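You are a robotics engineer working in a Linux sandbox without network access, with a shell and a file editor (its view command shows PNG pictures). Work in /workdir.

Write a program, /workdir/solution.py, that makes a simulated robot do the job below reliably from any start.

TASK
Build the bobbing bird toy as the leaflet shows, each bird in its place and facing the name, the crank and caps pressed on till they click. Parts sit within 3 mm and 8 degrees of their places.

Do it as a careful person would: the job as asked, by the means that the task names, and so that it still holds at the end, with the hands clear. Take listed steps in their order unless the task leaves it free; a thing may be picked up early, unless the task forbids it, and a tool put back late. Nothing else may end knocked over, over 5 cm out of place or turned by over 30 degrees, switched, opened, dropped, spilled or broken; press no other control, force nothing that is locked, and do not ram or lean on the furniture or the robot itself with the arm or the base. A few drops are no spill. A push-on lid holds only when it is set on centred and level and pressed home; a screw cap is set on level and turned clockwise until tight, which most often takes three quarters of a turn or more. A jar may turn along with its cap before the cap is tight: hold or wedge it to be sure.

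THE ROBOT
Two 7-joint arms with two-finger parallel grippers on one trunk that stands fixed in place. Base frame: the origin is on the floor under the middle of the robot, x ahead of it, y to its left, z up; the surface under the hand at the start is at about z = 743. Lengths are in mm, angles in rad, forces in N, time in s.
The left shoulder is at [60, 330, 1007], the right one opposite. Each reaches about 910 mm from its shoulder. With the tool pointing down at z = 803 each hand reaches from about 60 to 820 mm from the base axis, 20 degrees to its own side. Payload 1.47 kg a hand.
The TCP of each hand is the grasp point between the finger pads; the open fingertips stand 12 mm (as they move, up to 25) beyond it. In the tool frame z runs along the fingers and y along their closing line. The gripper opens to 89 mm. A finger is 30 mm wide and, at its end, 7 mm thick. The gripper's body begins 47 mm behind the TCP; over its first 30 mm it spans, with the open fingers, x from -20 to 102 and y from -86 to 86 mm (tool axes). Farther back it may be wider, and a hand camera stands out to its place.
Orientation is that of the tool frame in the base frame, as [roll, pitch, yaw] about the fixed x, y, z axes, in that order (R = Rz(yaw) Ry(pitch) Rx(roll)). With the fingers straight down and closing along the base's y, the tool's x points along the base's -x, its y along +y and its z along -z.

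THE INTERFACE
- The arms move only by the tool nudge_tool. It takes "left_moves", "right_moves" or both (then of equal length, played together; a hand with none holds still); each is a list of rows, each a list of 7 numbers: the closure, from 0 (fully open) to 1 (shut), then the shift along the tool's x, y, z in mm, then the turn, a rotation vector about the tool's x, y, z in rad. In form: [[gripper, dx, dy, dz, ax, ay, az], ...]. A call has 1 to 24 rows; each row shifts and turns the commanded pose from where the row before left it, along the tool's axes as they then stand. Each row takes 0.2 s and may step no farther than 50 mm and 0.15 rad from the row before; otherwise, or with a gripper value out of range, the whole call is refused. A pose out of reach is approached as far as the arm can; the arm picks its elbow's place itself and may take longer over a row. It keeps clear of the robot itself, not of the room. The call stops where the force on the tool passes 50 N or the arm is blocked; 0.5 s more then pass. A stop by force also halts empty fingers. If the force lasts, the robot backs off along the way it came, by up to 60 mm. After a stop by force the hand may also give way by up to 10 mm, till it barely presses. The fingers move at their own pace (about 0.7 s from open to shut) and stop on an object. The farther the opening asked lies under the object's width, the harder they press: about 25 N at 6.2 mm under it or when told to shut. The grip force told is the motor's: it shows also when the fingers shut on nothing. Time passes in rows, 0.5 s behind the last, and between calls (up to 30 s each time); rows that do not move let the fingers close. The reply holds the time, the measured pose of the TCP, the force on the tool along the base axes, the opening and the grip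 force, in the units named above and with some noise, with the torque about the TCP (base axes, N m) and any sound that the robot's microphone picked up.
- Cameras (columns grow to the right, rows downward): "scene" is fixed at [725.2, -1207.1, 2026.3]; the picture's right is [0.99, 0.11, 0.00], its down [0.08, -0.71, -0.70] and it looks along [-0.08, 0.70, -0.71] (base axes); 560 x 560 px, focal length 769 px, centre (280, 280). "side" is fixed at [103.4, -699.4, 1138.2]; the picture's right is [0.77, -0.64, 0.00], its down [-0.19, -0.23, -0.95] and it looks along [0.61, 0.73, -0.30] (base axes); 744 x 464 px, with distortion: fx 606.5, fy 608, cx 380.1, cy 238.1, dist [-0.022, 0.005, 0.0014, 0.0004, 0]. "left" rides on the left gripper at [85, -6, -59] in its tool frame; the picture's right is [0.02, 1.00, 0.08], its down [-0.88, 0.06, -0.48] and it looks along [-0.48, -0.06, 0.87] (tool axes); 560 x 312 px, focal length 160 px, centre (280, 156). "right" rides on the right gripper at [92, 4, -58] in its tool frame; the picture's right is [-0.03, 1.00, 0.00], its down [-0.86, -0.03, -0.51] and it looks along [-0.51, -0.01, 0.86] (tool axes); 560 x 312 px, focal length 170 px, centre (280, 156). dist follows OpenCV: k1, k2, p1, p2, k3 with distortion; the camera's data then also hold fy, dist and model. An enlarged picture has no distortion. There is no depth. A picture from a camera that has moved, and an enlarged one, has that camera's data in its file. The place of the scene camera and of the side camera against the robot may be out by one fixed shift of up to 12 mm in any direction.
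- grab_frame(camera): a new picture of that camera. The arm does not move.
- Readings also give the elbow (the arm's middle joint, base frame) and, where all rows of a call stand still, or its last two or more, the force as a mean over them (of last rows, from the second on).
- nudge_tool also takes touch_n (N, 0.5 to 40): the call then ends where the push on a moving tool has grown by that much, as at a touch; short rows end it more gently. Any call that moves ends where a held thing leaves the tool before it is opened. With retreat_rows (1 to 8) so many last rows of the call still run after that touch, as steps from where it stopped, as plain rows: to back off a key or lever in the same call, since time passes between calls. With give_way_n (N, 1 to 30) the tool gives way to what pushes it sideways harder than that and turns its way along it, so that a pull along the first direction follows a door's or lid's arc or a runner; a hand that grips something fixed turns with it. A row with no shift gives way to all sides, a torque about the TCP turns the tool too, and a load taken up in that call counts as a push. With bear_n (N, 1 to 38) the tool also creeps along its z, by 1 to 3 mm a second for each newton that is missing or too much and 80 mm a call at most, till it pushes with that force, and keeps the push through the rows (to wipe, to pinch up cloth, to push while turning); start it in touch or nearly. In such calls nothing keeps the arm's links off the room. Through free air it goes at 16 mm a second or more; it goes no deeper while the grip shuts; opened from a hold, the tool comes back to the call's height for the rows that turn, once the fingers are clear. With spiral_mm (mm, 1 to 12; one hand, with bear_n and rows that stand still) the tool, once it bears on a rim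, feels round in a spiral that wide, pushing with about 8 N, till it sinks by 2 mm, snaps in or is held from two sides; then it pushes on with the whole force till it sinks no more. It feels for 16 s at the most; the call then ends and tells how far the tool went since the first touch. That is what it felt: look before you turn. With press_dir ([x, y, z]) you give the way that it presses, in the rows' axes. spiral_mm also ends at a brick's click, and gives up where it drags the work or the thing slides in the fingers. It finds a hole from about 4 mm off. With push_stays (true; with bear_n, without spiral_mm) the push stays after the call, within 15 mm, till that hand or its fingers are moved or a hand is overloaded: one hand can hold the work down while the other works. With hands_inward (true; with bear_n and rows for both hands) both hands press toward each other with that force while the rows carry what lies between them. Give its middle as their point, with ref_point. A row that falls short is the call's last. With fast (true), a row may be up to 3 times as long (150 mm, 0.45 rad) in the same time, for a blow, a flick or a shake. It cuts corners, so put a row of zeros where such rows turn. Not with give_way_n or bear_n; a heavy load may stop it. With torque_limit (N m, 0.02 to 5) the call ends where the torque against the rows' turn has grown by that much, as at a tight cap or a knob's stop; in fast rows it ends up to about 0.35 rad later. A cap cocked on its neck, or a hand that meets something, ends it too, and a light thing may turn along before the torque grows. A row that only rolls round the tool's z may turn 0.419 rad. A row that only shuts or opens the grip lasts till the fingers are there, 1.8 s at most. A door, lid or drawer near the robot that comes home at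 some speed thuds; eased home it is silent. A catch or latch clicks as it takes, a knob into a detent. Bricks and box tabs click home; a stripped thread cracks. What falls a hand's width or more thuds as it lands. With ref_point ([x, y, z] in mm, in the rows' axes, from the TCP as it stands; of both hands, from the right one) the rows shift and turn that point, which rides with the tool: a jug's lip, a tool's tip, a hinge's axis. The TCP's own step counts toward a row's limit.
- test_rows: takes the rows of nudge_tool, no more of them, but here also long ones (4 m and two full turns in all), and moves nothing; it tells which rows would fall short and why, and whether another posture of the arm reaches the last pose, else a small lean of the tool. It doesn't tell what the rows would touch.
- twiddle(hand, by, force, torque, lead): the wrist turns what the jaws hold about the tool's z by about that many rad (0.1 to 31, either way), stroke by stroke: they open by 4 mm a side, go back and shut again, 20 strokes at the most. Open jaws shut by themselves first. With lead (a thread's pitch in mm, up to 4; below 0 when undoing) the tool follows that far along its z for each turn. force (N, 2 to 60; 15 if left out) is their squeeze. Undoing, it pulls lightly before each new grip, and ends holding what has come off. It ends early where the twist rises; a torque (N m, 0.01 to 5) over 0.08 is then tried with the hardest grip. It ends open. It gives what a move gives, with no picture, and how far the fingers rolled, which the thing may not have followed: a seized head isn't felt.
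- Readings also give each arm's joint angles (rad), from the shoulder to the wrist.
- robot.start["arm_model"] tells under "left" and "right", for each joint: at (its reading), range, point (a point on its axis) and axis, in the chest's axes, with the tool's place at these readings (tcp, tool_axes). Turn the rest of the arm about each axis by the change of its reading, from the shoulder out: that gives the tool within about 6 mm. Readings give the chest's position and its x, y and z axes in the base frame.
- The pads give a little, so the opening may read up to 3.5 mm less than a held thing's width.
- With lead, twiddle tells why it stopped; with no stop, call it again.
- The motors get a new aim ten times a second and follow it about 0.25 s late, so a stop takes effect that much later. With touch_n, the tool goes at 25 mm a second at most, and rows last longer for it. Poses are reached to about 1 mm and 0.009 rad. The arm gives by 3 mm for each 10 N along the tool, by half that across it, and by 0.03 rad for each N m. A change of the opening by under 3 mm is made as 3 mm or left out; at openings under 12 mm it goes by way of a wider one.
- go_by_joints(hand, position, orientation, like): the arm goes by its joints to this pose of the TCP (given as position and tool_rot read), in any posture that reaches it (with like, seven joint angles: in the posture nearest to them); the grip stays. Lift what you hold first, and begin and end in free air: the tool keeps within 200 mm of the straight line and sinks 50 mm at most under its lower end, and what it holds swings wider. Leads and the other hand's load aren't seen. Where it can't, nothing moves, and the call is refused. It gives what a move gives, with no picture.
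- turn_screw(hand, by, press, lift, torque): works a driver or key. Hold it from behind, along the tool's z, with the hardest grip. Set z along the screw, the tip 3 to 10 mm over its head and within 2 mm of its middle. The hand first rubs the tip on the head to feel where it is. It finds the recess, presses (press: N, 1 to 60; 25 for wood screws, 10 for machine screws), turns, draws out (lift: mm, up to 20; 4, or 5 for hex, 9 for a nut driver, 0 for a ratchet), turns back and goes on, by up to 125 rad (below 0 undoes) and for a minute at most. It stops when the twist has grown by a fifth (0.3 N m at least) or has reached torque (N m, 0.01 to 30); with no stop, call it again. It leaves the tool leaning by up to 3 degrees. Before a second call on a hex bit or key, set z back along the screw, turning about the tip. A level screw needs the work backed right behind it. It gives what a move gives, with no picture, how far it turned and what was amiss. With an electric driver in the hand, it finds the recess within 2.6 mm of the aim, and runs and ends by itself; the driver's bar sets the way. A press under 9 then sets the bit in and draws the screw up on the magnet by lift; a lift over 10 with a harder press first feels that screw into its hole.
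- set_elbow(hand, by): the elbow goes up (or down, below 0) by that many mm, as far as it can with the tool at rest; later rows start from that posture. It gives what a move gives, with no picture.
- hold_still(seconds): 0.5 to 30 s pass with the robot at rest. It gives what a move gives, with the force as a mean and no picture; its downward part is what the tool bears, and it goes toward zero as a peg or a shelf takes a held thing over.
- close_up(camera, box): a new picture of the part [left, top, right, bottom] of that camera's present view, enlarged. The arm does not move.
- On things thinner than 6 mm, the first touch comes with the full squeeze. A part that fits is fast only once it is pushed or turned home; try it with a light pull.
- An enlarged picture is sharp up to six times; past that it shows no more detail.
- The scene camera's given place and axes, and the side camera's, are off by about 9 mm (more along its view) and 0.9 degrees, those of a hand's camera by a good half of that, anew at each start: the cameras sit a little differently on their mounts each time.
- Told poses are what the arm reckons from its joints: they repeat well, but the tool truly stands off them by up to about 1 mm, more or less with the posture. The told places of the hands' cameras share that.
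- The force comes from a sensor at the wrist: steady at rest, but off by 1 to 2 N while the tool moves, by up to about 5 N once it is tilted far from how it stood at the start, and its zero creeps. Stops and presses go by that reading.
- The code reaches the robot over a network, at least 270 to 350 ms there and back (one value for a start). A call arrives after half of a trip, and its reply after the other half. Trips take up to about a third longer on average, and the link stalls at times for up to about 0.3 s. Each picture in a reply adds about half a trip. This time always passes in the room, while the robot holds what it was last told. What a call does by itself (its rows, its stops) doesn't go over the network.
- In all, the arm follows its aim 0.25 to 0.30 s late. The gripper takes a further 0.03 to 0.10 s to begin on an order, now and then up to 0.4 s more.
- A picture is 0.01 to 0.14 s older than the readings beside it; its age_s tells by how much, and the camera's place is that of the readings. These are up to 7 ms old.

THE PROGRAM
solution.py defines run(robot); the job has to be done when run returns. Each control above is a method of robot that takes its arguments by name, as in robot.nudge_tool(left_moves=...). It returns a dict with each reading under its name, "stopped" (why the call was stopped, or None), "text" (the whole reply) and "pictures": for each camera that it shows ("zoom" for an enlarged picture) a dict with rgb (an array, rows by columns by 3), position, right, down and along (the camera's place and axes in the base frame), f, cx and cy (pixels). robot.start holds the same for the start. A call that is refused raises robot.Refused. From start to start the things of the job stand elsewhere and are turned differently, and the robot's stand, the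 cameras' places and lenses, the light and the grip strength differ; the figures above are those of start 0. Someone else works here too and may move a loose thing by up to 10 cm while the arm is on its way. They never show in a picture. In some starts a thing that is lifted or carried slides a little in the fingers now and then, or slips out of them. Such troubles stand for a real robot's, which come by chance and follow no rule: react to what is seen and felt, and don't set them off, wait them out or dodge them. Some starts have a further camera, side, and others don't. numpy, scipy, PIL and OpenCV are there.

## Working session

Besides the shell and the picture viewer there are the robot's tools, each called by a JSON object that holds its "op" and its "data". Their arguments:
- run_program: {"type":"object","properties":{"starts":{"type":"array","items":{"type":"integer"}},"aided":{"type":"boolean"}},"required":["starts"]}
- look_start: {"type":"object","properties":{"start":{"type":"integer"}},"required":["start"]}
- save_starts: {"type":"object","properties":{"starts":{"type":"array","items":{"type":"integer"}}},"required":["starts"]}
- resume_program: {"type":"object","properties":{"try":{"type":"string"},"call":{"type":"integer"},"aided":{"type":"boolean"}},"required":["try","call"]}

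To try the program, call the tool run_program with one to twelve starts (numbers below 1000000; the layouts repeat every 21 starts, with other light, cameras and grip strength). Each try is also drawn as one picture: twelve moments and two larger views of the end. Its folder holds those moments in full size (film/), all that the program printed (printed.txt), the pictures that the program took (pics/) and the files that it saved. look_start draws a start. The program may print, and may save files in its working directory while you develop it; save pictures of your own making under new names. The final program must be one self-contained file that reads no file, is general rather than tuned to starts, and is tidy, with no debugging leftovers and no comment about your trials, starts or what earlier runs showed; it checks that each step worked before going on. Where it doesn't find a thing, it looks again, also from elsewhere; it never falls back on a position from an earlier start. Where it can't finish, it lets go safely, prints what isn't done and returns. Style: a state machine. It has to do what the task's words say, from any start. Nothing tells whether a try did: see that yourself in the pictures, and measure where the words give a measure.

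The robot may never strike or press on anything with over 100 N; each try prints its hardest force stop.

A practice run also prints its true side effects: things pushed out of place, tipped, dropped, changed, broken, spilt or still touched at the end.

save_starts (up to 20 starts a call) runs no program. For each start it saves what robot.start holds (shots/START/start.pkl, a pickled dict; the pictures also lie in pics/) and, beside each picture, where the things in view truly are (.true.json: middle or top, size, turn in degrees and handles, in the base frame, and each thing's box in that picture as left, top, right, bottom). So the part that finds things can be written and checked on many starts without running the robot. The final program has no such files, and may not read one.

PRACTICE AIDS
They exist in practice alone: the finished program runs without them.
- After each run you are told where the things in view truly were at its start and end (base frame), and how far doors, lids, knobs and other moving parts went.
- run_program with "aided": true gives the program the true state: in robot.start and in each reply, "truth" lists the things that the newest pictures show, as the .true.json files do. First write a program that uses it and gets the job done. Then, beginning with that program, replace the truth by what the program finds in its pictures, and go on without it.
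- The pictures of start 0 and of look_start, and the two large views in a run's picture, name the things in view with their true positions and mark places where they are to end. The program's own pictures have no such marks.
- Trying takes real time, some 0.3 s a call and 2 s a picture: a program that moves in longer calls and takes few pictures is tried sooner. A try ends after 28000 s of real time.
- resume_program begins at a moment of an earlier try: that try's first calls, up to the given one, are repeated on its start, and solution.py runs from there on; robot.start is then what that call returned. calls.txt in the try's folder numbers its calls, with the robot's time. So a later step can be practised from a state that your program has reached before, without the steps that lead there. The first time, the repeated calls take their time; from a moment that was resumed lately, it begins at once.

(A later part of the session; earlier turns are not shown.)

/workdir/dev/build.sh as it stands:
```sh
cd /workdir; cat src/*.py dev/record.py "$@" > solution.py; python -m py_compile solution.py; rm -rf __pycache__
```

```bash
cd /workdir && cp solution.py /tmp/solution_018.py && cp -r src /tmp/src_018 && grep -n "def insert" -A48 src/i_job.py; tail -42 runs/017_start84/printed.txt | cut -c1-200; cat dev/record.py dev/mkresume.py
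```

```text
452:    def insert(self):
453-        """Slides the part in; where it won't go, it is drawn back to be measured anew and tried a little aside."""
454-        arm, part, step, inward = self.hold.arm, self.hold.part, self.step, self.step.inward
455-        clicks, misses = arm.clicks, self.counts[step, "misses"]
456-        aside = apply(turn(inward * 2.4 * misses), 1.2 * misses ** 0.5 * self.frame.pose[:3, 1])
457-        goal = shift(*aside) @ self.goal
458-        outside = step.before(goal, step.standoff)
459-        above = arm.raised(outside, self.lookout[2, 3])
460-        if norm((outside - arm.pose)[:3, 3]) > 5:
461-            arm.move_to(above, outside, pace=10, touch_n=8)
462-        arm.settle_at(step.before(goal, 3), step.mouth - 3 * inward, inward)
463-        self.count("insertions")
464-        short = self.work_in(goal)
465-        if short > step.play and arm.clicks == clicks:
466-            arm.move_to(outside, above, self.lookout, pace=8)
467-            if self.count("misses") > 3:
468-                raise Trouble("it doesn't go in")
469-            return State.LINE_UP
470-        if step.name == "rod" and abs(short) > 2:
471-            for borne in (other for other in self.steps if step in (other, other.host)):
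472-                borne.place = shift(0, 0, short) @ borne.place
473-        if step.loose and arm.clicks == clicks:
474-            press_home([(arm, apply(part.pose, (0, 0, 7)), inward), *self.brace], short + (3 if self.brace else 2))
475-        step.loose &= arm.clicks == clicks
476-        LOG("seated", step.name, arm.clicks - clicks, (arm.pose - goal)[:3, 3])
477-        return State.RELEASE
478-
479-    def work_in(self, goal):
480-        """Pushes the part gently on, and rocks it ever wider where it catches. Tells how far short it stays."""
481-        arm, step, inward = self.hold.arm, self.step, self.step.inward
482-        clicks, home = arm.clicks, shift(*inward * ((goal - arm.aim)[:3, 3] @ inward)) @ arm.aim
483-        for radius in (1.5, 2.5, 3.5, 4.5, 0):
484-            arm.glide(shift(*3 * inward) @ home, pace=2.5, touch_n=5)
485-            short = (goal - arm.pose)[:3, 3] @ inward
486-            LOG("short", step.name, short, (arm.pose - goal)[:3, 3], "MISS", self.counts[step, "misses"], radius, arm.side, "F", arm.force)
487-            if arm.gap < 4:
488-                raise Trouble("the fingers are empty")
489-            if short < step.play or arm.clicks > clicks or not radius:
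490-                return short
491-            point, twist = step.seat[:3, 3] - short * inward, radius / max(self.hold.part.shape.radius, 35)
492-            arm.rock(shift(*-short * inward) @ home, point, inward, radius, twist)
493-
494-    def release(self):
495-        arm, part, step = self.hold.arm, self.hold.part, self.step
496-        self.let_go()
497-        self.lift_brace()
498-        self.follow_frame(arm)
499-        self.follow(arm, part, step.slack, nearest_twin(part, step.seat, part.pose))
500-        LOG("check", part.name, apply(inv(self.frame.pose) @ part.pose, part.shape.centre) - apply(step.place, part.shape.centre))
The toy is built.
sim 716 s, real 1059 s, cpu 112 s, calls 380, peak 282 MB


import pickle as _pickle, time as _time, traceback as _tb
import resource as _res
class _Stream:
    def __init__(s): s.f = open('calls.pkl', 'wb')
    def append(s, x): _pickle.dump(x, s.f); s.f.flush()
class _Rec:
    def __init__(s, robot):
        s._r = robot; s.start = robot.start; s.Refused = robot.Refused; s.log = _Stream(); s.f = open('log.txt', 'w'); s.t = 0; s.n = 0
    def __getattr__(s, name):
        def call(**kw):
            s.n += 1
            try: r = getattr(s._r, name)(**kw)
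            except s._r.Refused as e:
                s.log.append((name, kw, str(e))); s.f.write(f'{s.n} {name} REFUSED {e}\n'); raise
            c = dict(r); c['pictures'] = {k: {**v, 'rgb': cv2.imencode('.png', np.asarray(v['rgb'], np.uint8), [cv2.IMWRITE_PNG_COMPRESSION, 1])[1]} for k, v in r.get('pictures', {}).items()}
            s.log.append((name, kw, c))
            if 'left_position' in r:
                s.t = r['time_s']; h = kw.get('hand') or ('left' if 'left_moves' in kw else 'right')
                o = {k: v for k, v in kw.items() if k not in ('hand', 'position', 'orientation', 'like', 'left_moves', 'right_moves', 'press_dir')}
                extra = {k: str(v)[:90] for k, v in r.items() if not k.startswith(('left', 'right', 'chest', 'time_s', 'text', 'pictures', 'truth')) and v}
                s.f.write(f"  [{s.n}] {s.t:.0f}s {name[:5]} {h[0]} {np.round(r[h+'_position'],1).tolist()} F{np.round(r[h+'_ft_force'],1).tolist()} gap {r[h+'_finger_gap']} {o or ''} {extra or ''}\n"); s.f.flush()
            return r
        return call
_run = run
_REC = None
def LOG(*a):
    if _REC: _REC.f.write(f'[{_REC.n}] ' + ' '.join(str(np.round(x, 2)) if isinstance(x, (np.ndarray, float)) else str(x) for x in a) + '\n'); _REC.f.flush()
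KEEP = {}
def run(robot):
    global _REC
    np.set_printoptions(suppress=True, linewidth=200)
    _REC = _Rec(robot); t0 = _time.time()
    try: _run(_REC)
    except Exception: LOG(_tb.format_exc()); print(_tb.format_exc()[-900:])
    finally:
        print('sim %.0f s, real %.0f s, cpu %.0f s, calls %d, peak %d MB' % (_REC.t, _time.time() - t0, _time.process_time(), _REC.n, _res.getrusage(_res.RUSAGE_SELF).ru_maxrss // 1024))
        _pickle.dump(dict(start=_REC.start, keep=KEEP), open('rec.pkl', 'wb'))
def SHOW(pictures, shape, pose, screens=()):
    for j, pic in enumerate(pictures):
        k = 2 if pic.size[0] < 600 else 1
        im = cv2.resize((np.clip((pic.rgb[:, :, ::-1] / np.float32(255)) ** 0.8, 0, 1) * 255).astype(np.uint8), None, fx=k, fy=k, interpolation=cv2.INTER_CUBIC)
        P = (Outline(pic, shape, pose, screens).pixels + .5) * k - .5
        for p in P: cv2.circle(im, (int(p[0] * 16), int(p[1] * 16)), 20, (255, 255, 0), -1, cv2.LINE_AA, 4)
        if len(P):
            a = np.maximum(P.min(0) - 90, 0).astype(int); b = (P.max(0) + 90).astype(int); im = im[a[1]:b[1], a[0]:b[0]]
        _REC.shown = getattr(_REC, '__dict__').get('shown', 0) + 1; cv2.imwrite(f's{_REC.n:03d}_{_REC.shown:03d}.jpg', im)
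def DUMP(job, state):
    if state.name not in ('PLAN', 'GRASP', 'CARRY', 'LINE_UP', 'INSERT', 'RECOVER', 'CHECK', 'INSPECT', 'PRESS', 'FIND_PARTS', 'SET_DOWN'): return
    b = job.bench; idx = lambda p: None if p is None else b.parts.index(p)
    KEEP[_REC.n, state.name] = _pickle.loads(_pickle.dumps(dict(board=b.board, scale=b.scale, parts=[(p.kind, p.paint if p.kind == 'bird' else None, p.pose, p.in_hand) for p in b.parts],
        arms=[(a.mount, a.told_mount, a.mat_tint, a.closure, idx(a.load), a.shoulder, a.lens.f) for a in b.arms], goal=job.goal,
        steps=job.steps and [(s.name, idx(s.part), s.loose) for s in job.steps], step=job.step and job.steps.index(job.step),
        hold=job.hold and (job.hold.cost, idx(job.hold.part), b.arms.index(job.hold.arm), *job.hold[3:]))))
def TEST(step): return step.name == 'red bird' and _REC.start['left_position'][0] % 1 < 0.35
"""usage: mkresume.py RUN CALL STATE [extra.py]: builds solution.py that goes on from a dumped state."""
import sys,base64,zlib,subprocess
exec(open('/workdir/dev/env.py').read())
R=rec(sys.argv[1]); n=int(sys.argv[2]); state=sys.argv[3]
key=[k for k in R['keep'] if k[0]<=n and state==k[1]][-1]; print(key)
st=dict(R['start']); st['pictures']={k:dict(v,rgb=np.zeros_like(np.asarray(v['rgb'],np.uint8))) for k,v in st['pictures'].items() if k in('left','right')}
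blob=base64.b64encode(zlib.compress(pickle.dumps((st,R['keep'][key])))).decode()
code='''
import base64 as _b64, zlib as _zl
_ST, _K = _pickle.loads(_zl.decompress(_b64.b64decode("%s")))
def _resumed(robot):
    now = robot.start; robot.start = _ST; K = _K
    job = Job(robot); b = job.bench; b.set_board(K['board'], K['scale']); b.parts = []
    for kind, paint, pose, ih in K['parts']:
        p = Part(kind, b.scale, paint); p.pose, p.in_hand, p.taken = pose, ih, ih; b.parts.append(p)
    job.frame = b.parts[0]; P = lambda i: None if i is None else b.parts[i]
    for a, (m, tm, tint, cl, load, *_) in zip(b.arms, K['arms']):
        a.set_mount(m); a.mat_tint = tint; a.closure = cl; a.load = P(load); a.note(now); a.aim = a.pose
    names = {v: k for k, v in BIRD_NAMES.items()}
    job.steps = building_steps(job.frame, [names[s[0]] for s in K['steps'][-3:]], b.scale)
    for s, (_, i, l) in zip(job.steps, K['steps']): s.part = P(i); s.loose = l
    job.step = None if K['step'] is None else job.steps[K['step']]
    if K['hold']:
        h = K['hold']; job.hold = Hold(h[0], P(h[1]), b.arms[h[2]], *h[3:]); job.lookout = job.hold.arm.pose
    job.goal = K['goal']
    return job
def _run(robot): job = _resumed(robot); job.state = State.%s; job.run()
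'''%(blob,state)
os.makedirs('/tmp/x',exist_ok=True); open('/tmp/x/resume.py','w').write(code)
subprocess.run(['sh','/workdir/dev/build.sh','/tmp/x/resume.py',*sys.argv[4:]])
```

```bash
cd /workdir && sed -n 1420,1532p solution.py; sed -n 1565,1632p solution.py; sed -n 931,1042p solution.py
```

```text
def nearest_twin(part, pose, like):
    """Of the poses in which a part looks just as in a given one, that which is turned most like another."""
    twins = pose @ part.twins
    return twins[np.argmin(norm(rotvec(inv(like) @ twins)))]


def ways_to_hold(part, scale):
    """Tool poses in the part's axes, with the widths held and what each way costs.

    A line is a middle, a closing direction, a width and a cost. A pad place tells where on the pads that
    middle comes: how far from their centre line, how far from their tips, and the cost.
    """
    round_about = spins(Z, 24)[:, :3, 0]
    corners = [(side * 11, 4, 0.5) for side in (-1, 1)]
    if part.kind == "frame":
        lines = [((x, 0, POST_TOP - 6), line, 2 * POST_HALF, 0) for x in (-PIN_X, PIN_X) for line in (Y, -Y)]
        pads = [(0, 6, 0)]
    elif part.kind == "camshaft":
        lines = [((CAM_THROW * np.cos(phase), CAM_THROW * np.sin(phase), z), line, 2 * CAM_RADIUS, abs(z) / 25)
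                 for z, phase in zip((-CAM_PITCH, 0, CAM_PITCH), CAM_PHASES) for line in round_about]
        pads = [(0, 10, 0), (0, 6, 0.2)]
    elif part.kind == "crank":
        lines = [(Z * CRANK_THICKNESS / 2, line, 2 * CRANK_RADIUS, 0) for line in round_about]
        lines += [(Z * CRANK_THICKNESS / 2 + 12 * out, line, CRANK_THICKNESS, 2)
                  for out in round_about[::4] for line in (Z, -Z)]
        pads = [(10, 10, 0), (-10, 10, 0), (0, 4, 0.5), *corners]
    elif part.kind == "deck":
        lines = [((x, 0, DECK_HEIGHT / 2), line, 2 * DECK_HALF[1], (x / 40) ** 2)
                 for x in (-55, -30, 0, 30, 55) for line in (Y, -Y)]
        lines += [((0, y, DECK_HEIGHT / 2), line, DECK_HEIGHT, 1) for y in (-18, 18) for line in (Z, -Z)]
        pads = [(0, 5.5, 0), (0, 2, 0.2), (0, -4.3, 2.5), *corners]
    elif part.kind == "cap":
        lines = [(Z * 7.5, X, 2 * CAP_RADIUS, 0), (Z * 9, X, 2 * CAP_RADIUS, 0.4), (Z * 9.7, Z, CAP_HEIGHT, 2)]
        pads = [(0, 5, 0), (7, 3, 0.25), (-7, 3, 0.25), *corners]
    elif part.kind == "rod":
        lines = [(Z * (ROD_LENGTH - 9), X, 2 * ROD_HALF, 0), (Z * ROD_LENGTH / 2, Z, ROD_LENGTH, 2)]
        pads = [(0, 10, 0), (0, 3, 0.4), (12.5, 2.3, 0.6), (-12.5, 2.3, 0.6)]
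    else:
        flanks = [((0, -1, 27.5), side * np.array([np.cos(roll), 0, np.sin(roll)]), 2 * BIRD_HALF + 8 * roll ** 2,
                   2 * abs(roll) ** 0.5) for roll in np.radians(range(-30, 31, 10)) for side in (-1, 1)]
        socket = [(Z * z, line, 20.3, cost) for z, cost in ((8.5, 2), (5, 3))
                  for line in round_about if abs(line[1]) > 0.9]
        head_to_foot = [((0, -11, 24.5), line, 49, 3) for line in (Z, -Z)]
        beak_to_tail = [((0, 2.4, 39.4), line, 73.1, 4) for line in (Y, -Y)]
        lines = flanks + socket + head_to_foot + beak_to_tail
        pads = [(0, 10, 0), (0, 5, 0.3), *corners]
    tools, widths, costs = [], [], []
    for (middle, line, width, line_cost), (across, deep, pad_cost) in itertools.product(lines, pads):
        axes = spins(line, 36)[:, :3, :3] @ unit(np.cross(line, Z if abs(line[2]) < 0.9 else X))
        poses = frames(np.multiply(middle, scale), np.cross(line, axes), axes)
        tools += list(poses @ shift(-across, 0, deep - fingertip(width * scale)))
        widths += [width * scale] * len(axes)
        costs += [line_cost + pad_cost] * len(axes)
    return np.array(tools), np.array(widths), np.array(costs)


def clear_of(shape, arm, grasps, widths, margin):
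    """Whether the opened hand stays off a shape at each of some tool poses, given in the shape's axes."""
    points = np.vstack([shape.skin[::len(shape.skin) // int(6 * shape.radius) + 1], shape.corners[::3]])
    clear = np.zeros(len(grasps), bool)
    for width in np.unique(widths):
        some = np.flatnonzero(widths == width)
        for batch in np.array_split(some, len(some) // 200 + 1):
            clear[batch] = arm.hand(width + PLAY)[0].distance(apply(inv(grasps[batch]), points)).min(1) > margin
    return clear


def roomy_ways_to_hold(bench, part, shape):
    grasps, widths, costs = ways_to_hold(part, bench.scale)
    clear = clear_of(shape, bench.arms[0], grasps, widths, 3)
    return grasps[clear], widths[clear], costs[clear]


def backed_off(tools, by):
    """Tool poses moved as nearly upward as goes with the pads staying in their planes."""
    tools, line = tools.copy(), tools[..., :3, 1]
    tools[..., :3, 3] += by * unit(Z - line * line[..., 2:])
    return tools


def hovering(tools):
    return shift(0, 0, HOVER - 25) @ backed_off(tools, 25)


def from_above(tools, lenient):
    return (tools[..., 2, 2] < -0.42 + 0.08 * lenient) & (abs(tools[..., 2, 1]) < 0.58 + 0.08 * lenient)


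def awkwardness(arm, tools, widths, terrain, lenient=False):
    """What it costs to close or open the fingers at each of some tool poses; infinite where it can't be done."""
    most_strain, least = (1.15, 0) if lenient else (1.0, 2)
    costs = np.full(tools.shape[:-2], np.inf)
    upright = from_above(tools, lenient)
    tools, widths = tools[upright], np.broadcast_to(widths, upright.shape)[upright].round()
    strain = np.maximum(arm.strain(tools, terrain), arm.strain(hovering(tools)))
    cost = strain ** 2 + angle_between(tools[:, :3, 2], -Z) + abs(tools[:, 2, 1])
    cost[strain > most_strain] = np.inf
    for mishap in arm.mishaps:
        cost += 1.5 * np.exp(-np.sum(((tools - mishap) / [0.5, 0.5, 0.5, 120]) ** 2, axis=(1, 2)))
    for width in np.unique(widths):
        shut, wide = arm.hand(width)[1], arm.hand(width + PLAY)[1]
        shut_tips, tips = (points[points[:, 2] > fingertip(width) - 10] for points in (shut, wide))
        checks = [(points, least, lift, np.inf) for points, lift
                  in ((wide[::24], 0), (shut_tips, 0), (wide[::6], 25), (wide, 0), (tips, 7), (tips, 14), (tips, 21))]
        checks += [(wide[::3], 5, 0, 0.4), (tips, 5, 14, 0.4)]
        for points, margin, lift, price in checks:
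            left = np.flatnonzero((widths == width) & np.isfinite(cost))
            for batch in np.array_split(left, len(left) * len(points) // 50000 + 1):
                cost[batch[terrain.room(apply(backed_off(tools[batch], lift), points), margin) < 0]] += price
    costs[upright] = cost
    return costs


class Holds:
    """The ways to hold a part for a step, and what each costs by arm, twin and grasp."""

    def __init__(self, bench, part, step, ignoring=()):
        self.bench, self.part, self.step, self.terrain = bench, part, step, bench.terrain([part, *ignoring])
        self.grasps, self.widths, self.costs = roomy_ways_to_hold(bench, part, part.shape)
        self.overhung = abs(apply(inv(self.grasps), part.shape.corners)[..., 1]).max(1) > self.widths / 2 + 4
        self.taking, self.seating = self.prices(part.pose), self.prices(step.seat).min(1, keepdims=True)
        if part.kind == "crank":
            outside, (bracer, _, _, brace) = step.before(step.seat, step.standoff), plan_brace(bench, self.terrain)
            self.seating = np.maximum(self.seating, self.prices(outside))
            self.seating[bench.arms.index(bracer)] = np.inf
            if brace is None or self.terrain.room(apply(outside, part.shape.skin), 4) < 2:
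                self.seating[:] = np.inf

    def prices(self, pose, which=slice(None)):
        """What each hold costs as the part lies in a pose; the fingers also have to get past the part itself."""
        bench, poses, widths = self.bench, pose @ self.part.twins, self.widths[which]
        tools = poses[:, None] @ self.grasps[which]
        costs = np.array([awkwardness(arm, tools, widths, self.terrain, bench.cramped) for arm in bench.arms])
        for lift in (8, 16, 24):
            twin, k = np.nonzero(np.isfinite(costs).any(0) & self.overhung[which])
            passing = inv(poses[twin]) @ backed_off(tools[twin, k], lift)
            costs[:, twin, k] += np.where(clear_of(self.part.shape, bench.arms[0], passing, widths[k], 1), 0, np.inf)
        return costs + self.costs[which] / 2

    def promising(self, pose, prices):
        """The cheapest grasps among those that keep the fingers above the board as the part lies in a pose."""
        tools = (pose @ self.part.twins)[:, None] @ self.grasps
        x, y, z, height = np.moveaxis(tools[..., 2, :], -1, 0)
        lowest = height + z * fingertip(self.widths) - 16 * abs(x) - abs(y) * self.widths / 2
        good = np.any(from_above(tools, self.bench.cramped) & (lowest > self.bench.board[2, 3]), axis=0)
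        return np.argsort(np.where(good, prices.min((0, 1)), np.inf))[:100]

    def cheapest(self, totals, set_down=None):
        hand, twin, k = np.unravel_index(totals.argmin(), totals.shape)
        tool = self.part.pose @ self.part.twins[twin] @ self.grasps[k]
        return Hold(totals.min(), self.part, self.bench.arms[hand], tool, self.widths[k], set_down)

    def best(self):
        """The best hold that takes the part to its seat or, where no single one does that well, to a better place."""
        direct = self.cheapest(self.taking + self.seating)
        if direct.cost < 4 or np.isinf(self.taking.min() + self.seating.min()):
            return direct
        return min(direct, self.aside(direct.cost), key=lambda hold: hold.cost)

    def aside(self, limit=np.inf):
        """The best hold that puts the part down where it is good to take anew."""
        part, best = self.part, self.cheapest(self.taking + np.inf)
        present = 0 if part.kind == "camshaft" else underside_rank(part)
        lying = resting_poses(self.bench, part, present + 1)
        places = [(pose, pose, rank, 2 + 20 * (part.kind == "camshaft")) for rank, pose in lying]
        if part.kind == "camshaft":
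            places = [(pose, pose, 0, 2) for pose in self.step.seat @ spins(Z, 24)] + places
        places += [(just_above(part, pose), pose, rank, 4) for rank, pose in lying if rank < present]
        tilts = angle_between(((self.step.seat @ part.twins)[:, None] @ self.grasps)[..., :3, 2], -Z).min(0)
        for release, pose, rank, price in places:
            prospects = np.minimum(self.seating, 10 + 6 * rank + 12 * tilts * (part.kind == "camshaft"))
            first, last = self.promising(release, self.taking), self.promising(pose, prospects)
            totals = np.full(self.taking.shape, np.inf)
            totals[..., first] = self.taking[..., first] + self.prices(release, first).min(1, keepdims=True) + price
            if totals.min() < min(best.cost, limit):
                onward = np.min(self.prices(pose, last) + prospects[..., last], initial=45)
                hold = self.cheapest(totals + onward + (onward > 10) * 2 * self.bench.chance.random(), release)
                best = min(best, hold, key=lambda hold: hold.cost)
        return best


class Bench:
    """Both arms and what is known of the things before them; moves the hands about safely."""

    def __init__(self, robot):
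        self.arms = [Arm(robot, "left"), Arm(robot, "right")]
        self.chance = np.random.default_rng(0)
        self.parts = []
        self.cramped = False  # whether the hands have to make do with less leeway
        self.set_board(shift(*WORK_PLACE), 1.0, unknown_height=115)

    def set_board(self, pose, scale, unknown_height=0.0):
        """Notes where the board lies; until the parts are found, anything up to some height may be on it."""
        self.board, self.scale, self.fixtures = pose, scale, fixtures_shape(scale)
        slab = Bulk([box(*np.outer(BOARD_HALF * scale, (-1, 1)), (-20, 0))])
        self.floor = Terrain(pose[2, 3] - BOARD_THICKNESS * scale, [(slab, pose)])
        self.grounds = [Terrain(self.floor.heights + unknown_height, [(surroundings(scale, leeway), pose)]).heights
                        for leeway in (12, 0)]

    def other(self, arm):
        return self.arms[1 - self.arms.index(arm)]

    def bodies(self, but=()):
        """The shapes and poses of the board's fixtures and of the parts whose places are known."""
        parts = [part for part in self.parts if part.pose is not None and part not in but]
        return [(self.fixtures, self.board)] + [(part.shape, part.pose) for part in parts]

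    def terrain(self, but=()):
        return Terrain(self.grounds[self.cramped], self.bodies([*but, *(arm.load for arm in self.arms)]))

    def grounded(self, part):
        """A part's pose, lifted by as much as it seems to be sunk into the board or the table."""
        corners = apply(part.pose, part.shape.corners)
        return shift(0, 0, max(self.floor.height(corners).min() - corners[:, 2].min(), 0)) @ part.pose

    def elbow_room(self, arm, joints, other_joints):
        """The least distance between the two arms."""
        mine, theirs = arm_places(arm.shoulder, joints)[1], arm_places(self.other(arm).shoulder, other_joints)[1]
        return np.min(norm(mine[:, None, :3] - theirs[:, :3]) - mine[:, 3:] - theirs[:, 3])

    def travel(self, arm, goal, make_room=True):
        """Takes a hand to a pose: up as far as needed, across by the joints, and down."""
        terrain, other, points = self.terrain(), self.other(arm), arm.outer_points()
        for level in np.arange(min(arm.pose[2, 3], goal[2, 3]), self.board[2, 3] + 480, 20):
            start, end = arm.raised(arm.pose, level), arm.raised(goal, level)
            now, first, last = solve_joints(arm.shoulder, np.array([arm.pose, start, end]))[0]
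            way = np.linspace(arm.joints + wrap(first - now), last, 25)
            tools, balls = map(np.array, zip(*(arm_places(arm.shoulder, joints) for joints in way)))
            if terrain.room(apply(tools, points), 12).min() > 12 and terrain.clears(balls[:, 1, :3], WRIST_RADIUS - 10):
                break
        else:
            raise Trouble("no free way for the %s hand" % arm.side)
        crowded = min(self.elbow_room(arm, joints, other.joints) for joints in way[::2]) < 10
        if crowded and make_room:
            self.rest(other)
        if start[2, 3] > arm.pose[2, 3] + 1:
            arm.move_to(start)
        arm.swing_to(end)
        if end[2, 3] > goal[2, 3] + 1:
            arm.move_to(goal, pace=10, touch_n=10)

    def resting_pose(self, arm):
        """Out of the other hand's way, with the camera toward the board."""
        place = (430, self.board[1, 3] / 2 + 320 * arm.sign, self.board[2, 3] + 300)
        return frames(place, unit((-0.7, 0.7 * arm.sign, 0)), -Z) @ turn(-0.3 * Y)

    def rest(self, arm):
        if norm(arm.pose[:3, 3] - self.resting_pose(arm)[:3, 3]) > 20:
            self.travel(arm, self.resting_pose(arm), make_room=False)

    def viewpoints(self, arm, points, distance, count, tries=2500):
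        """Some tool poses from which the camera sees the points past the fingers, each from another side."""
        axis = unit(np.c_[self.chance.uniform(-0.5, 0.5, (tries, 2)), -np.ones(tries)])
        tools = frames(0.0, unit(np.cross(axis, self.chance.normal(size=(tries, 3)))), axis)
        top, bottom = -np.arctan(arm.lens.centre[1] / arm.lens.f), 0.2
        aims = self.chance.normal((0, (top + bottom) / 2), (0.2, 0.08), (tries, 2))
        aims = apply(arm.mount, distance * unit(np.c_[np.tan(aims), np.ones(tries)]))
        tools[:, :3, 3] = points.mean(0) - np.einsum("nij,nj->ni", tools[:, :3, :3], aims)
        terrain = self.terrain()
        tools = tools[arm.strain(tools, terrain) < 0.8]
        tools = tools[terrain.room(apply(tools, arm.hand(arm.gap)[1][::4]), 12) > 30]
        if not len(tools):
            raise Trouble("the %s hand finds no place to look from" % arm.side)
        cameras = tools @ arm.mount
        local, rays = apply(inv(cameras), points), unit(points - cameras[:, None, :3, 3])
        rise = np.arctan2(local[..., 1], local[..., 2])
        worth = (rise > top) * (rise < bottom) * np.clip(-3 * rays[..., 2] - 1.3, 0.01, 1)
        novelty, chosen = np.full(worth.shape, 2.0), []
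        for _ in range(count):
            k = np.argmax(np.sum(worth * novelty, axis=1) * (1 + 0.1 * rays[..., 2].mean(1)))
            apart = norm(rays - rays[k]) + norm(tools[:, None, :3, 2] - tools[k, :3, 2])
            novelty = np.minimum(novelty, apart + 2 * (1 - worth[k]))
            chosen.append(k)
        rolls = solve_joints(arm.shoulder, tools[chosen])[0][:, 6]
        return tools[chosen][np.argsort(rolls * np.sign(rolls.mean() - arm.joints[6]))]

    def vantage(self, arm, tool, parts, points):
        """A tool pose with a free way to a given one, from which neither hand nor load hides some parts and points."""
        terrain, bulk, tools = self.terrain(), apply(tool, arm.outer_points()), [tool]
        for rise, aside in itertools.product((0, 30), grid((-90, 90), (-90, 90), 30)):
            pose, way = shift(*aside + rise * Z) @ tool, np.linspace(0 * aside, aside, 9)[:, None] + rise * Z
            if terrain.room(bulk + way, 10).min() > 10 and arm.strain(pose, terrain) <= max(arm.strain(tool), 1):
                tools.append(pose)

        def worth(pose):
            view = arm.view_from(pose)
            shares = [exposure(view, part.shape, part.pose, self.bodies([part, arm.load])) for part in parts]
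            shares.append(view.shows(points, self.bodies([*parts, arm.load])).mean() ** 2)
            return np.sum(np.sqrt(shares)) - norm((pose - tool)[:3, 3]) / 200

        return max(tools, key=worth)

    def look(self, arm, points, detail=0.0):
```

```bash
cd /workdir && for s in 84 88 89 91 94 95 97 99 100; do echo "== $s"; grep -h -E "(short|check|final) (red|white|green) bird|(short|check) rod" runs/017_start$s/log.txt | cut -c1-110; done | head -150; grep -n -A26 "state APPROACH\|APPROACH" runs/017_start84/log.txt | tail -45 | cut -c1-170; sed -n '/def approach/,/def slide_toy/p' src/i_job.py
```

```text
== 84
[249] short rod 0.3 [-0.11 -0.17  0.3 ] MISS 0 1.5 left F [-0.8  1.7  4.1]
[254] check rod [-0.61  0.17  0.05]
[268] short rod 26.99 [ 0.45  0.15 26.99] MISS 0 1.5 left F [ 0.1  0.7 -0.2]
[270] short rod -0.21 [ 0.35  0.05 -0.21] MISS 0 2.5 left F [-0.4  1.7  3.9]
[275] check rod [-0.63 -0.21  0.06]
[289] short rod 25.97 [ 0.52  0.24 25.97] MISS 0 1.5 left F [0.3 1.3 0.2]
[291] short rod -0.23 [ 0.22 -0.26 -0.23] MISS 0 2.5 left F [-1.1  1.7  3. ]
[296] check rod [-0.28 -0.69  0.03]
[311] short red bird 10.58 [ 1.08 -0.   10.58] MISS 0 1.5 right F [0.5 0.  1. ]
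[313] short red bird 10.58 [ 0.48 -0.2  10.58] MISS 0 2.5 right F [0.7 0.1 1.9]
[315] short red bird 10.78 [-0.52  0.1  10.78] MISS 0 3.5 right F [0.8 0.2 2.4]
[317] short red bird 10.88 [-0.52 -0.1  10.88] MISS 0 4.5 right F [ 0.7 -0.1  1.6]
[319] short red bird 0.08 [-0.32 -0.1   0.08] MISS 0 0 right F [0.6 0.1 1.6]
[324] check red bird [-0.19  0.96  0.12]
[340] short white bird -0.39 [ 1.04  0.57 -0.39] MISS 0 1.5 right F [0.7 0.5 4. ]
[345] check white bird [-0.49  1.19  0.04]
[362] short green bird -0.68 [ 0.04  0.48 -0.68] MISS 0 1.5 right F [0.2 0.5 3.7]
[367] check green bird [-0.42 -2.07 -0.02]
[377] final red bird [-0.12 -1.84 -0.11] [ 2.24 -0.25  0.05]
[377] final white bird [-0.5  -0.25  0.56] [-0.38 -0.03  0.05]
[377] final green bird [-0.51 -1.36  0.34] [ 1.87 -0.36  0.  ]
== 88
[193] short rod 23.76 [ 0.37 -0.39 23.76] MISS 0 1.5 left F [-0.5 -0.8  0.4]
[195] short rod -0.04 [ 0.17 -0.19 -0.04] MISS 0 2.5 left F [-0.8 -0.2  0.7]
[200] check rod [ 0.74 -0.21  0.14]
[217] short rod -0.49 [ 0.72 -0.67 -0.49] MISS 0 1.5 left F [-1.3  0.5  4.2]
[222] check rod [1.08 0.53 0.14]
[237] short rod 28.05 [ 0.39 -0.5  28.05] MISS 0 1.5 left F [-0.3 -0.3  0.4]
[239] short rod 0.35 [ 0.09 -0.6   0.35] MISS 0 2.5 left F [-0.2 -0.3  0.9]
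[244] check rod [-0.31 -0.42  0.06]
[261] short red bird -0.37 [ 1.05 -0.11 -0.37] MISS 0 1.5 right F [0.  0.3 3.4]
[266] check red bird [ 0.06  2.38 -0.09]
[282] short white bird -0.11 [ 0.27 -0.34 -0.11] MISS 0 1.5 right F [-0.3  1.   1.3]
[287] check white bird [ 0.47  0.46 -0.02]
[301] short green bird -0.54 [ 0.63  0.03 -0.54] MISS 0 1.5 right F [0.5 1.1 3.3]
[306] check green bird [ 0.09 -1.21  0.07]
[316] final red bird [ 0.15  1.04 -0.09] [-1.21 -0.11 -0.48]
[316] final white bird [0.37 1.04 0.24] [-2.23 -0.08 -0.  ]
[316] final green bird [ 0.1  -0.71  0.28] [ 0.68  0.07 -0.43]
== 89
[195] short rod 23.82 [-0.12 -0.31 23.82] MISS 0 1.5 left F [ 0.6 -0.3  0.4]
[197] short rod 0.12 [-0.52 -0.11  0.12] MISS 0 2.5 left F [-2.1  0.8  3.7]
[202] check rod [-0.2  -0.54  0.03]
[218] short rod 0.72 [ 0.32 -0.08  0.72] MISS 0 1.5 left F [ 0.2 -0.2  0.8]
[223] check rod [-0.2   0.19  0.06]
[237] short rod 1.99 [ 0.53 -0.34  1.98] MISS 0 1.5 left F [ 0.2 -0.2  0.9]
[242] check rod [-0.38 -0.72  0.07]
[257] short red bird -1.2 [ 0.77  0.2  -1.2 ] MISS 0 1.5 right F [-0.4  0.2  2.6]
[262] check red bird [-0.49  2.29 -0.06]
[276] short white bird -0.66 [ 0.37 -0.4  -0.66] MISS 0 1.5 right F [0.4 0.4 1.6]
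[281] check white bird [-0.03  0.91  0.13]
[297] short green bird -1.08 [ 0.46 -0.01 -1.07] MISS 0 1.5 right F [-0.7  0.5  3. ]
[302] check green bird [-0.26 -1.89  0.07]
[312] final red bird [-0.12 -1.48 -0.61] [ 1.68 -0.34  0.  ]
[312] final white bird [0.31 0.14 0.19] [-1.28 -0.17 -0.12]
[312] final green bird [ 0.03 -0.81 -0.34] [ 1.43 -0.34 -0.06]
== 91
[187] short rod -0.55 [ 0.57  0.02 -0.55] MISS 0 1.5 left F [-1.   0.   3.4]
[192] check rod [0.77 0.82 0.04]
[206] short rod 0.29 [ 0.45 -0.13  0.29] MISS 0 1.5 left F [ 0.1 -0.9  0.7]
[211] check rod [0.94 0.9  0.05]
[225] short rod -0.14 [ 0.36 -0.54 -0.14] MISS 0 1.5 left F [ 0.  -0.7  0.9]
[230] check rod [ 0.8  -0.15  0.06]
[245] short red bird 0.46 [0.51 0.87 0.45] MISS 0 1.5 right F [-0.1 -0.2  4.9]
[250] check red bird [0.85 0.51 0.03]
[269] short white bird -1.01 [-0.24  0.27 -1.01] MISS 0 1.5 right F [-0.1 -0.4  4.2]
[274] check white bird [-0.19 -2.08  0.31]
[288] short green bird -0.81 [ 0.25  0.15 -0.8 ] MISS 0 1.5 right F [-1.   0.   3.9]
[293] check green bird [-0.49 -0.8   0.03]
[304] final red bird [ 0.58 -0.88  0.7 ] [ 1.63 -0.27  0.19]
[304] final white bird [-0.14 -0.4   0.96] [ 0.65 -0.14 -0.17]
[304] final green bird [-0.12 -0.75  0.66] [ 0.75 -0.22 -0.18]
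== 94
[212] short rod 24.21 [ 0.15  0.57 24.21] MISS 0 1.5 left F [ 0.   0.5 -0.1]
[214] short rod 1.11 [0.15 0.17 1.11] MISS 0 2.5 left F [ 0.2 -0.2  0.5]
[219] check rod [-0.19  0.6   0.01]
[235] short rod -0.44 [ 0.29  0.02 -0.44] MISS 0 1.5 left F [-1.3  0.5  4.1]
[240] check rod [0.09 0.51 0.02]
[254] short rod -0.25 [ 0.98  0.11 -0.25] MISS 0 1.5 left F [-0.9  0.8  4. ]
[259] check rod [ 0.55 -0.45  0.05]
[276] short red bird -0.21 [ 0.36  0.63 -0.21] MISS 0 1.5 right F [-0.8  0.5  1.9]
[281] check red bird [ 0.12  2.19 -0.  ]
[295] short white bird -0.8 [-0.   0.5 -0.8] MISS 0 1.5 right F [-0.7  0.3  2.7]
[300] check white bird [ 0.31  2.32 -0.08]
[331] short green bird -0.11 [ 0.26 -0.41 -0.11] MISS 0 1.5 left F [-1.  -0.2  2.5]
[336] check green bird [ 0.51 -0.07  0.17]
[346] final red bird [-0.04 -1.52 -0.07] [ 2.23 -0.46 -0.46]
[346] final white bird [0.14 0.72 0.68] [-0.47 -0.28  1.96]
[346] final green bird [ 0.47 -0.39  0.31] [-0.19 -0.21 -0.19]
== 95
[230] short rod -0.43 [ 0.62 -0.23 -0.43] MISS 0 1.5 left F [0.1 0.2 3. ]
[235] check rod [ 0.21 -1.05  0.05]
[251] short rod -0.33 [ 0.49 -0.38 -0.33] MISS 0 1.5 left F [-0.1  1.   2.8]
[256] check rod [-0.08  1.4  -0.  ]
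[272] short rod 0.0 [ 0.3 -0.2  0. ] MISS 0 1.5 left F [0.1 0.6 2.7]
[277] check rod [ 0.03 -0.83  0.06]
[292] short red bird -0.38 [ 0.87  0.32 -0.38] MISS 0 1.5 right F [-1.3  0.3  2.7]
[297] check red bird [ 0.6  -2.02  0.1 ]
[311] short white bird -0.19 [ 0.91  0.2  -0.19] MISS 0 1.5 right F [-0.4 -0.5  4.1]
[316] check white bird [0.23 1.4  0.06]
[332] short green bird -0.31 [ 0.66  0.61 -0.32] MISS 0 1.5 right F [-0.3 -0.5  2.5]
[337] check green bird [-0.11 -1.95  0.08]
[347] final red bird [ 0.05 -1.81 -0.17] [ 1.91 -0.12  0.08]
[347] final white bird [0.31 0.5  0.55] [-0.79 -0.18 -0.2 ]
[347] final green bird [-0.02 -1.28 -0.02] [ 1.99 -0.   -0.1 ]
== 97
[209] short rod -0.11 [-0.12 -0.15 -0.11] MISS 0 1.5 left F [0.  0.3 2.7]
[214] check rod [0.45 0.17 0.13]
[228] short rod -0.08 [ 0.51 -0.27 -0.08] MISS 0 1.5 left F [-1.1  0.7  4.6]
[233] check rod [-0.18  1.74  0.07]
[247] short rod -0.13 [ 0.7  -0.21 -0.13] MISS 0 1.5 left F [-1.2  0.9  3.9]
[252] check rod [-0.11  0.44  0.08]
[268] short red bird -1.21 [ 0.76 -0.2  -1.21] MISS 0 1.5 right F [-1.   0.1  3.5]
[273] check red bird [-0.67  2.03 -0.25]
[287] short white bird -0.83 [ 0.44  0.62 -0.83] MISS 0 1.5 right F [-0.3  0.1  3.8]
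[292] check white bird [-0.54  2.11  0.04]
[306] short green bird -1.23 [ 0.44  0.4  -1.23] MISS 0 1.5 right F [-0.4  0.2  3.1]
[311] check green bird [-0.7  -0.62  0.07]
[321] final red bird [-0.9  -0.78 -0.35] [ 1.28 -0.33  0.14]
[321] final white bird [-0.75  1.43  0.06] [-2.   -0.42  0.17]
[321] final green bird [-0.49 -0.14  0.02] [ 0.87 -0.58 -0.02]
== 99
[209] short rod 0.09 [0.57 0.58 0.09] MISS 0 1.5 left F [0.2 0.  0.9]
[214] check rod [-1.13  0.54 -0.02]
[230] short rod -0.57 [ 0.15  0.09 -0.57] MISS 0 1.5 left F [-0.5  0.4  3.9]
[235] check rod [-0.28  0.61  0.02]
[249] short rod 0.68 [ 0.92 -0.45  0.69] MISS 0 1.5 left F [0.5 0.  1. ]
[254] check rod [-0.63 -0.09  0.04]
[306] short red bird -0.91 [ 0.46  0.49 -0.91] MISS 0 1.5 right F [-0.9 -1.1  3.4]
[311] check red bird [-0.02  1.   -0.17]
[326] short white bird 0.5 [ 0.29 -0.34  0.5 ] MISS 0 1.5 right F [-0.9 -0.6  0.9]
[331] check white bird [-0.25  1.98  0.26]
[346] short green bird 0.17 [0.52 0.22 0.16] MISS 0 1.5 right F [-0.4 -1.1  4.1]
[351] check green bird [-0.37 -0.51  0.09]
[361] final red bird [0.06 0.52 1.05] [-1.4  -0.15  0.1 ]
[361] final white bird [-0.06  0.69  1.24] [-2.07 -0.15  0.16]
[361] final green bird [ 0.12 -0.5   1.43] [ 0.25 -0.27  0.19]
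== 100
[254] short rod 26.79 [-0.15 -0.35 26.79] MISS 0 1.5 left F [-0.1  0.5  0.2]
[256] short rod 1.7 [-0.05  0.75  1.69] MISS 0 2.5 left F [-0.3  0.5  0.1]
[261] check rod [0.28 0.61 0.03]
[275] short rod -0.95 [-0.43 -0.06 -0.95] MISS 0 1.5 left F [-0.9  1.4  3.5]
[280] check rod [0.54 0.95 0.02]
[297] short rod 28.38 [-0.21  0.37 28.38] MISS 0 1.5 left F [-0.3  0.3 -0.4]
[299] short rod 0.27 [0.19 0.67 0.28] MISS 0 2.5 left F [-0.6  1.4  2.8]
[304] check rod [ 0.04 -0.68  0.06]
[321] short red bird 0.53 [0.39 0.82 0.53] MISS 0 1.5 right F [ 0.1 -0.5  2.4]
[326] check red bird [0.81 2.9  0.19]
[341] short white bird -0.13 [ 0.16  0.74 -0.13] MISS 0 1.5 right F [-0.2 -0.1  2.4]
491-[331] == CARRY
492-[331] vantage [-30.   0.  30.]
493-  [332] 644s nudge r [726.3, -229.5, 966.6] F[1.0, -0.1, 0.6] gap 22.0  
494-  [333] 648s go_by r [584.9, -106.0, 966.3] F[0.5, 0.2, -0.1] gap 22.0  
495-  [334] 649s nudge r [585.0, -105.9, 961.3] F[0.6, -0.2, -0.2] gap 22.0 {'touch_n': 10} 
496-[334] == LINE_UP
497-[335] in hand white bird 0.89 -0.21 [-0.11  0.21  0.15] [-0.17  0.06 -0.26] 
498-[336] refit frame 0.96 [-0.01  0.47  0.2 ] [0.03 0.13 0.04]
499-[337] refit rod 0.96 [-0.46  0.54 -0.03] [-0.03  0.29  0.08]
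500-[337] host [-0.64 -0.12  0.03]
501-[337] == INSERT
502-  [338] 654s nudge r [614.7, -105.5, 931.2] F[0.7, 0.3, -0.1] gap 22.0 {'touch_n': 8} 
503-  [339] 655s nudge r [614.8, -105.5, 914.6] F[1.4, 0.3, 0.2] gap 22.0  
504-[339] settle [-0.09  0.32 -0.  ] [ 1.46 -0.01 -2.85]
505-  [340] 657s nudge r [615.8, -104.7, 900.3] F[0.7, 0.5, 4.0] gap 22.0 {'touch_n': 5} 
506-[340] short white bird -0.39 [ 1.04  0.57 -0.39] MISS 0 1.5 right F [0.7 0.5 4. ]
507-[340] seated white bird 0 [ 1.04  0.57 -0.39]
--
518:[345] == APPROACH
519-  [346] 665s nudge r [615.5, -104.8, 970.5] F[0.6, -0.1, -0.1] gap 32.1  
520-  [347] 667s go_by r [742.1, -287.7, 886.7] F[0.8, 0.1, -0.9] gap 32.1  
521-  [348] 668s nudge r [741.6, -289.0, 865.8] F[0.7, 0.2, 0.0] gap 32.1 {'touch_n': 10} 
522-[349] refit green bird 0.94 [ 0.58  0.1  -0.  ] [ 0.   -0.   -0.02]
523-[349] == GRASP
524-  [350] 673s nudge r [742.7, -288.8, 796.3] F[0.6, 0.2, 0.1] gap 32.1 {'touch_n': 5} 
525-[350] grasp [-0.1   0.   -0.15]
526-  [351] 674s nudge r [742.6, -288.8, 796.5] F[0.7, 0.1, 0.3] gap 22.0  
527-  [352] 676s nudge r [741.7, -289.0, 866.7] F[0.7, 0.1, -0.3] gap 22.0  
528-[353] in hand green bird 0.86 -0.21 [-0.38  0.18  0.14] [0.26 0.08 0.96] 
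529-[353] == CARRY
530-[353] vantage [-30.   0.   0.]
531-  [354] 680s nudge r [741.4, -289.1, 966.4] F[0.8, -0.1, -0.7] gap 22.0  
532-  [355] 681s go_by r [581.6, -57.0, 966.5] F[0.8, 0.1, -0.3] gap 22.0  
533-  [356] 684s nudge r [582.4, -57.5, 930.8] F[0.5, 0.3, -0.3] gap 22.0 {'touch_n': 10} 
534-[356] == LINE_UP
535-[357] in hand green bird 0.86 -0.21 [-0.42  0.18  0.19] [0.28 0.06 0.95] 
536-[358] refit frame 0.94 [-0.    0.13  0.52] [ 0.11  0.09 -0.01]
537-[359] refit rod 0.95 [-0.43  0.32 -0.01] [ 0.07  0.3  -0.18]
538-[359] host [ 0.53 -0.01  0.02]
539-[359] == INSERT
540-  [360] 688s nudge r [612.7, -57.9, 931.9] F[0.5, 0.1, -0.1] gap 22.0 {'touch_n': 8} 
541-  [361] 689s nudge r [613.3, -57.3, 915.3] F[0.5, 0.3, -0.1] gap 22.0  
542-[361] settle [ 0.07 -0.15  0.  ] [0.84 3.38 2.46]
543-  [362] 691s nudge r [613.6, -57.0, 900.6] F[0.2, 0.5, 3.7] gap 22.0 {'touch_n': 5} 
544-[362] short green bird -0.68 [ 0.04  0.48 -0.68] MISS 0 1.5 right F [0.2 0.5 3.7]
    def approach(self):
        bench, (_, part, arm, tool, width, _) = self.bench, self.hold
        grasp, doubts = inv(part.pose) @ tool, level_doubts(part.shape)
        if part.kind == "cap" and abs(part.pose[2, 2]) > 0.9:
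            doubts[5] = 1e-5
        bench.rest(bench.other(arm))
        arm.set_gap(width + PLAY)
        bench.travel(arm, hovering(tool))
        self.follow(arm, part, doubts)
        self.hold = self.hold._replace(tool=part.pose @ grasp)
        return State.GRASP

    def grasp(self):
        _, part, arm, tool, width, set_down = self.hold
        arm.glide(backed_off(tool, 25), tool, pace=5, touch_n=5)
        astray = (inv(arm.pose) @ tool)[:3, 3]
        LOG("grasp", astray)
        if norm(astray) > 2.5:
            raise Trouble("the fingers met something on their way down")
        arm.set_gap(0)
        self.counts[self.step, "insertions"] = 0
        if abs(arm.gap - width) > 6:
            arm.set_gap(width + PLAY)
            raise Trouble("the fingers didn't close on it as they should")
        if part is self.frame:
            return State.SLIDE_TOY
        arm.load = part
        part.in_hand = part.taken = shift(astray[0], 0, astray[2]) @ inv(tool) @ part.pose
        arm.move_to(shift(0, 0, HOVER) @ tool, pace=12)
        self.feel_in_hand()
        return State.CARRY if set_down is None else State.SET_DOWN

    def slide_toy(self):
```

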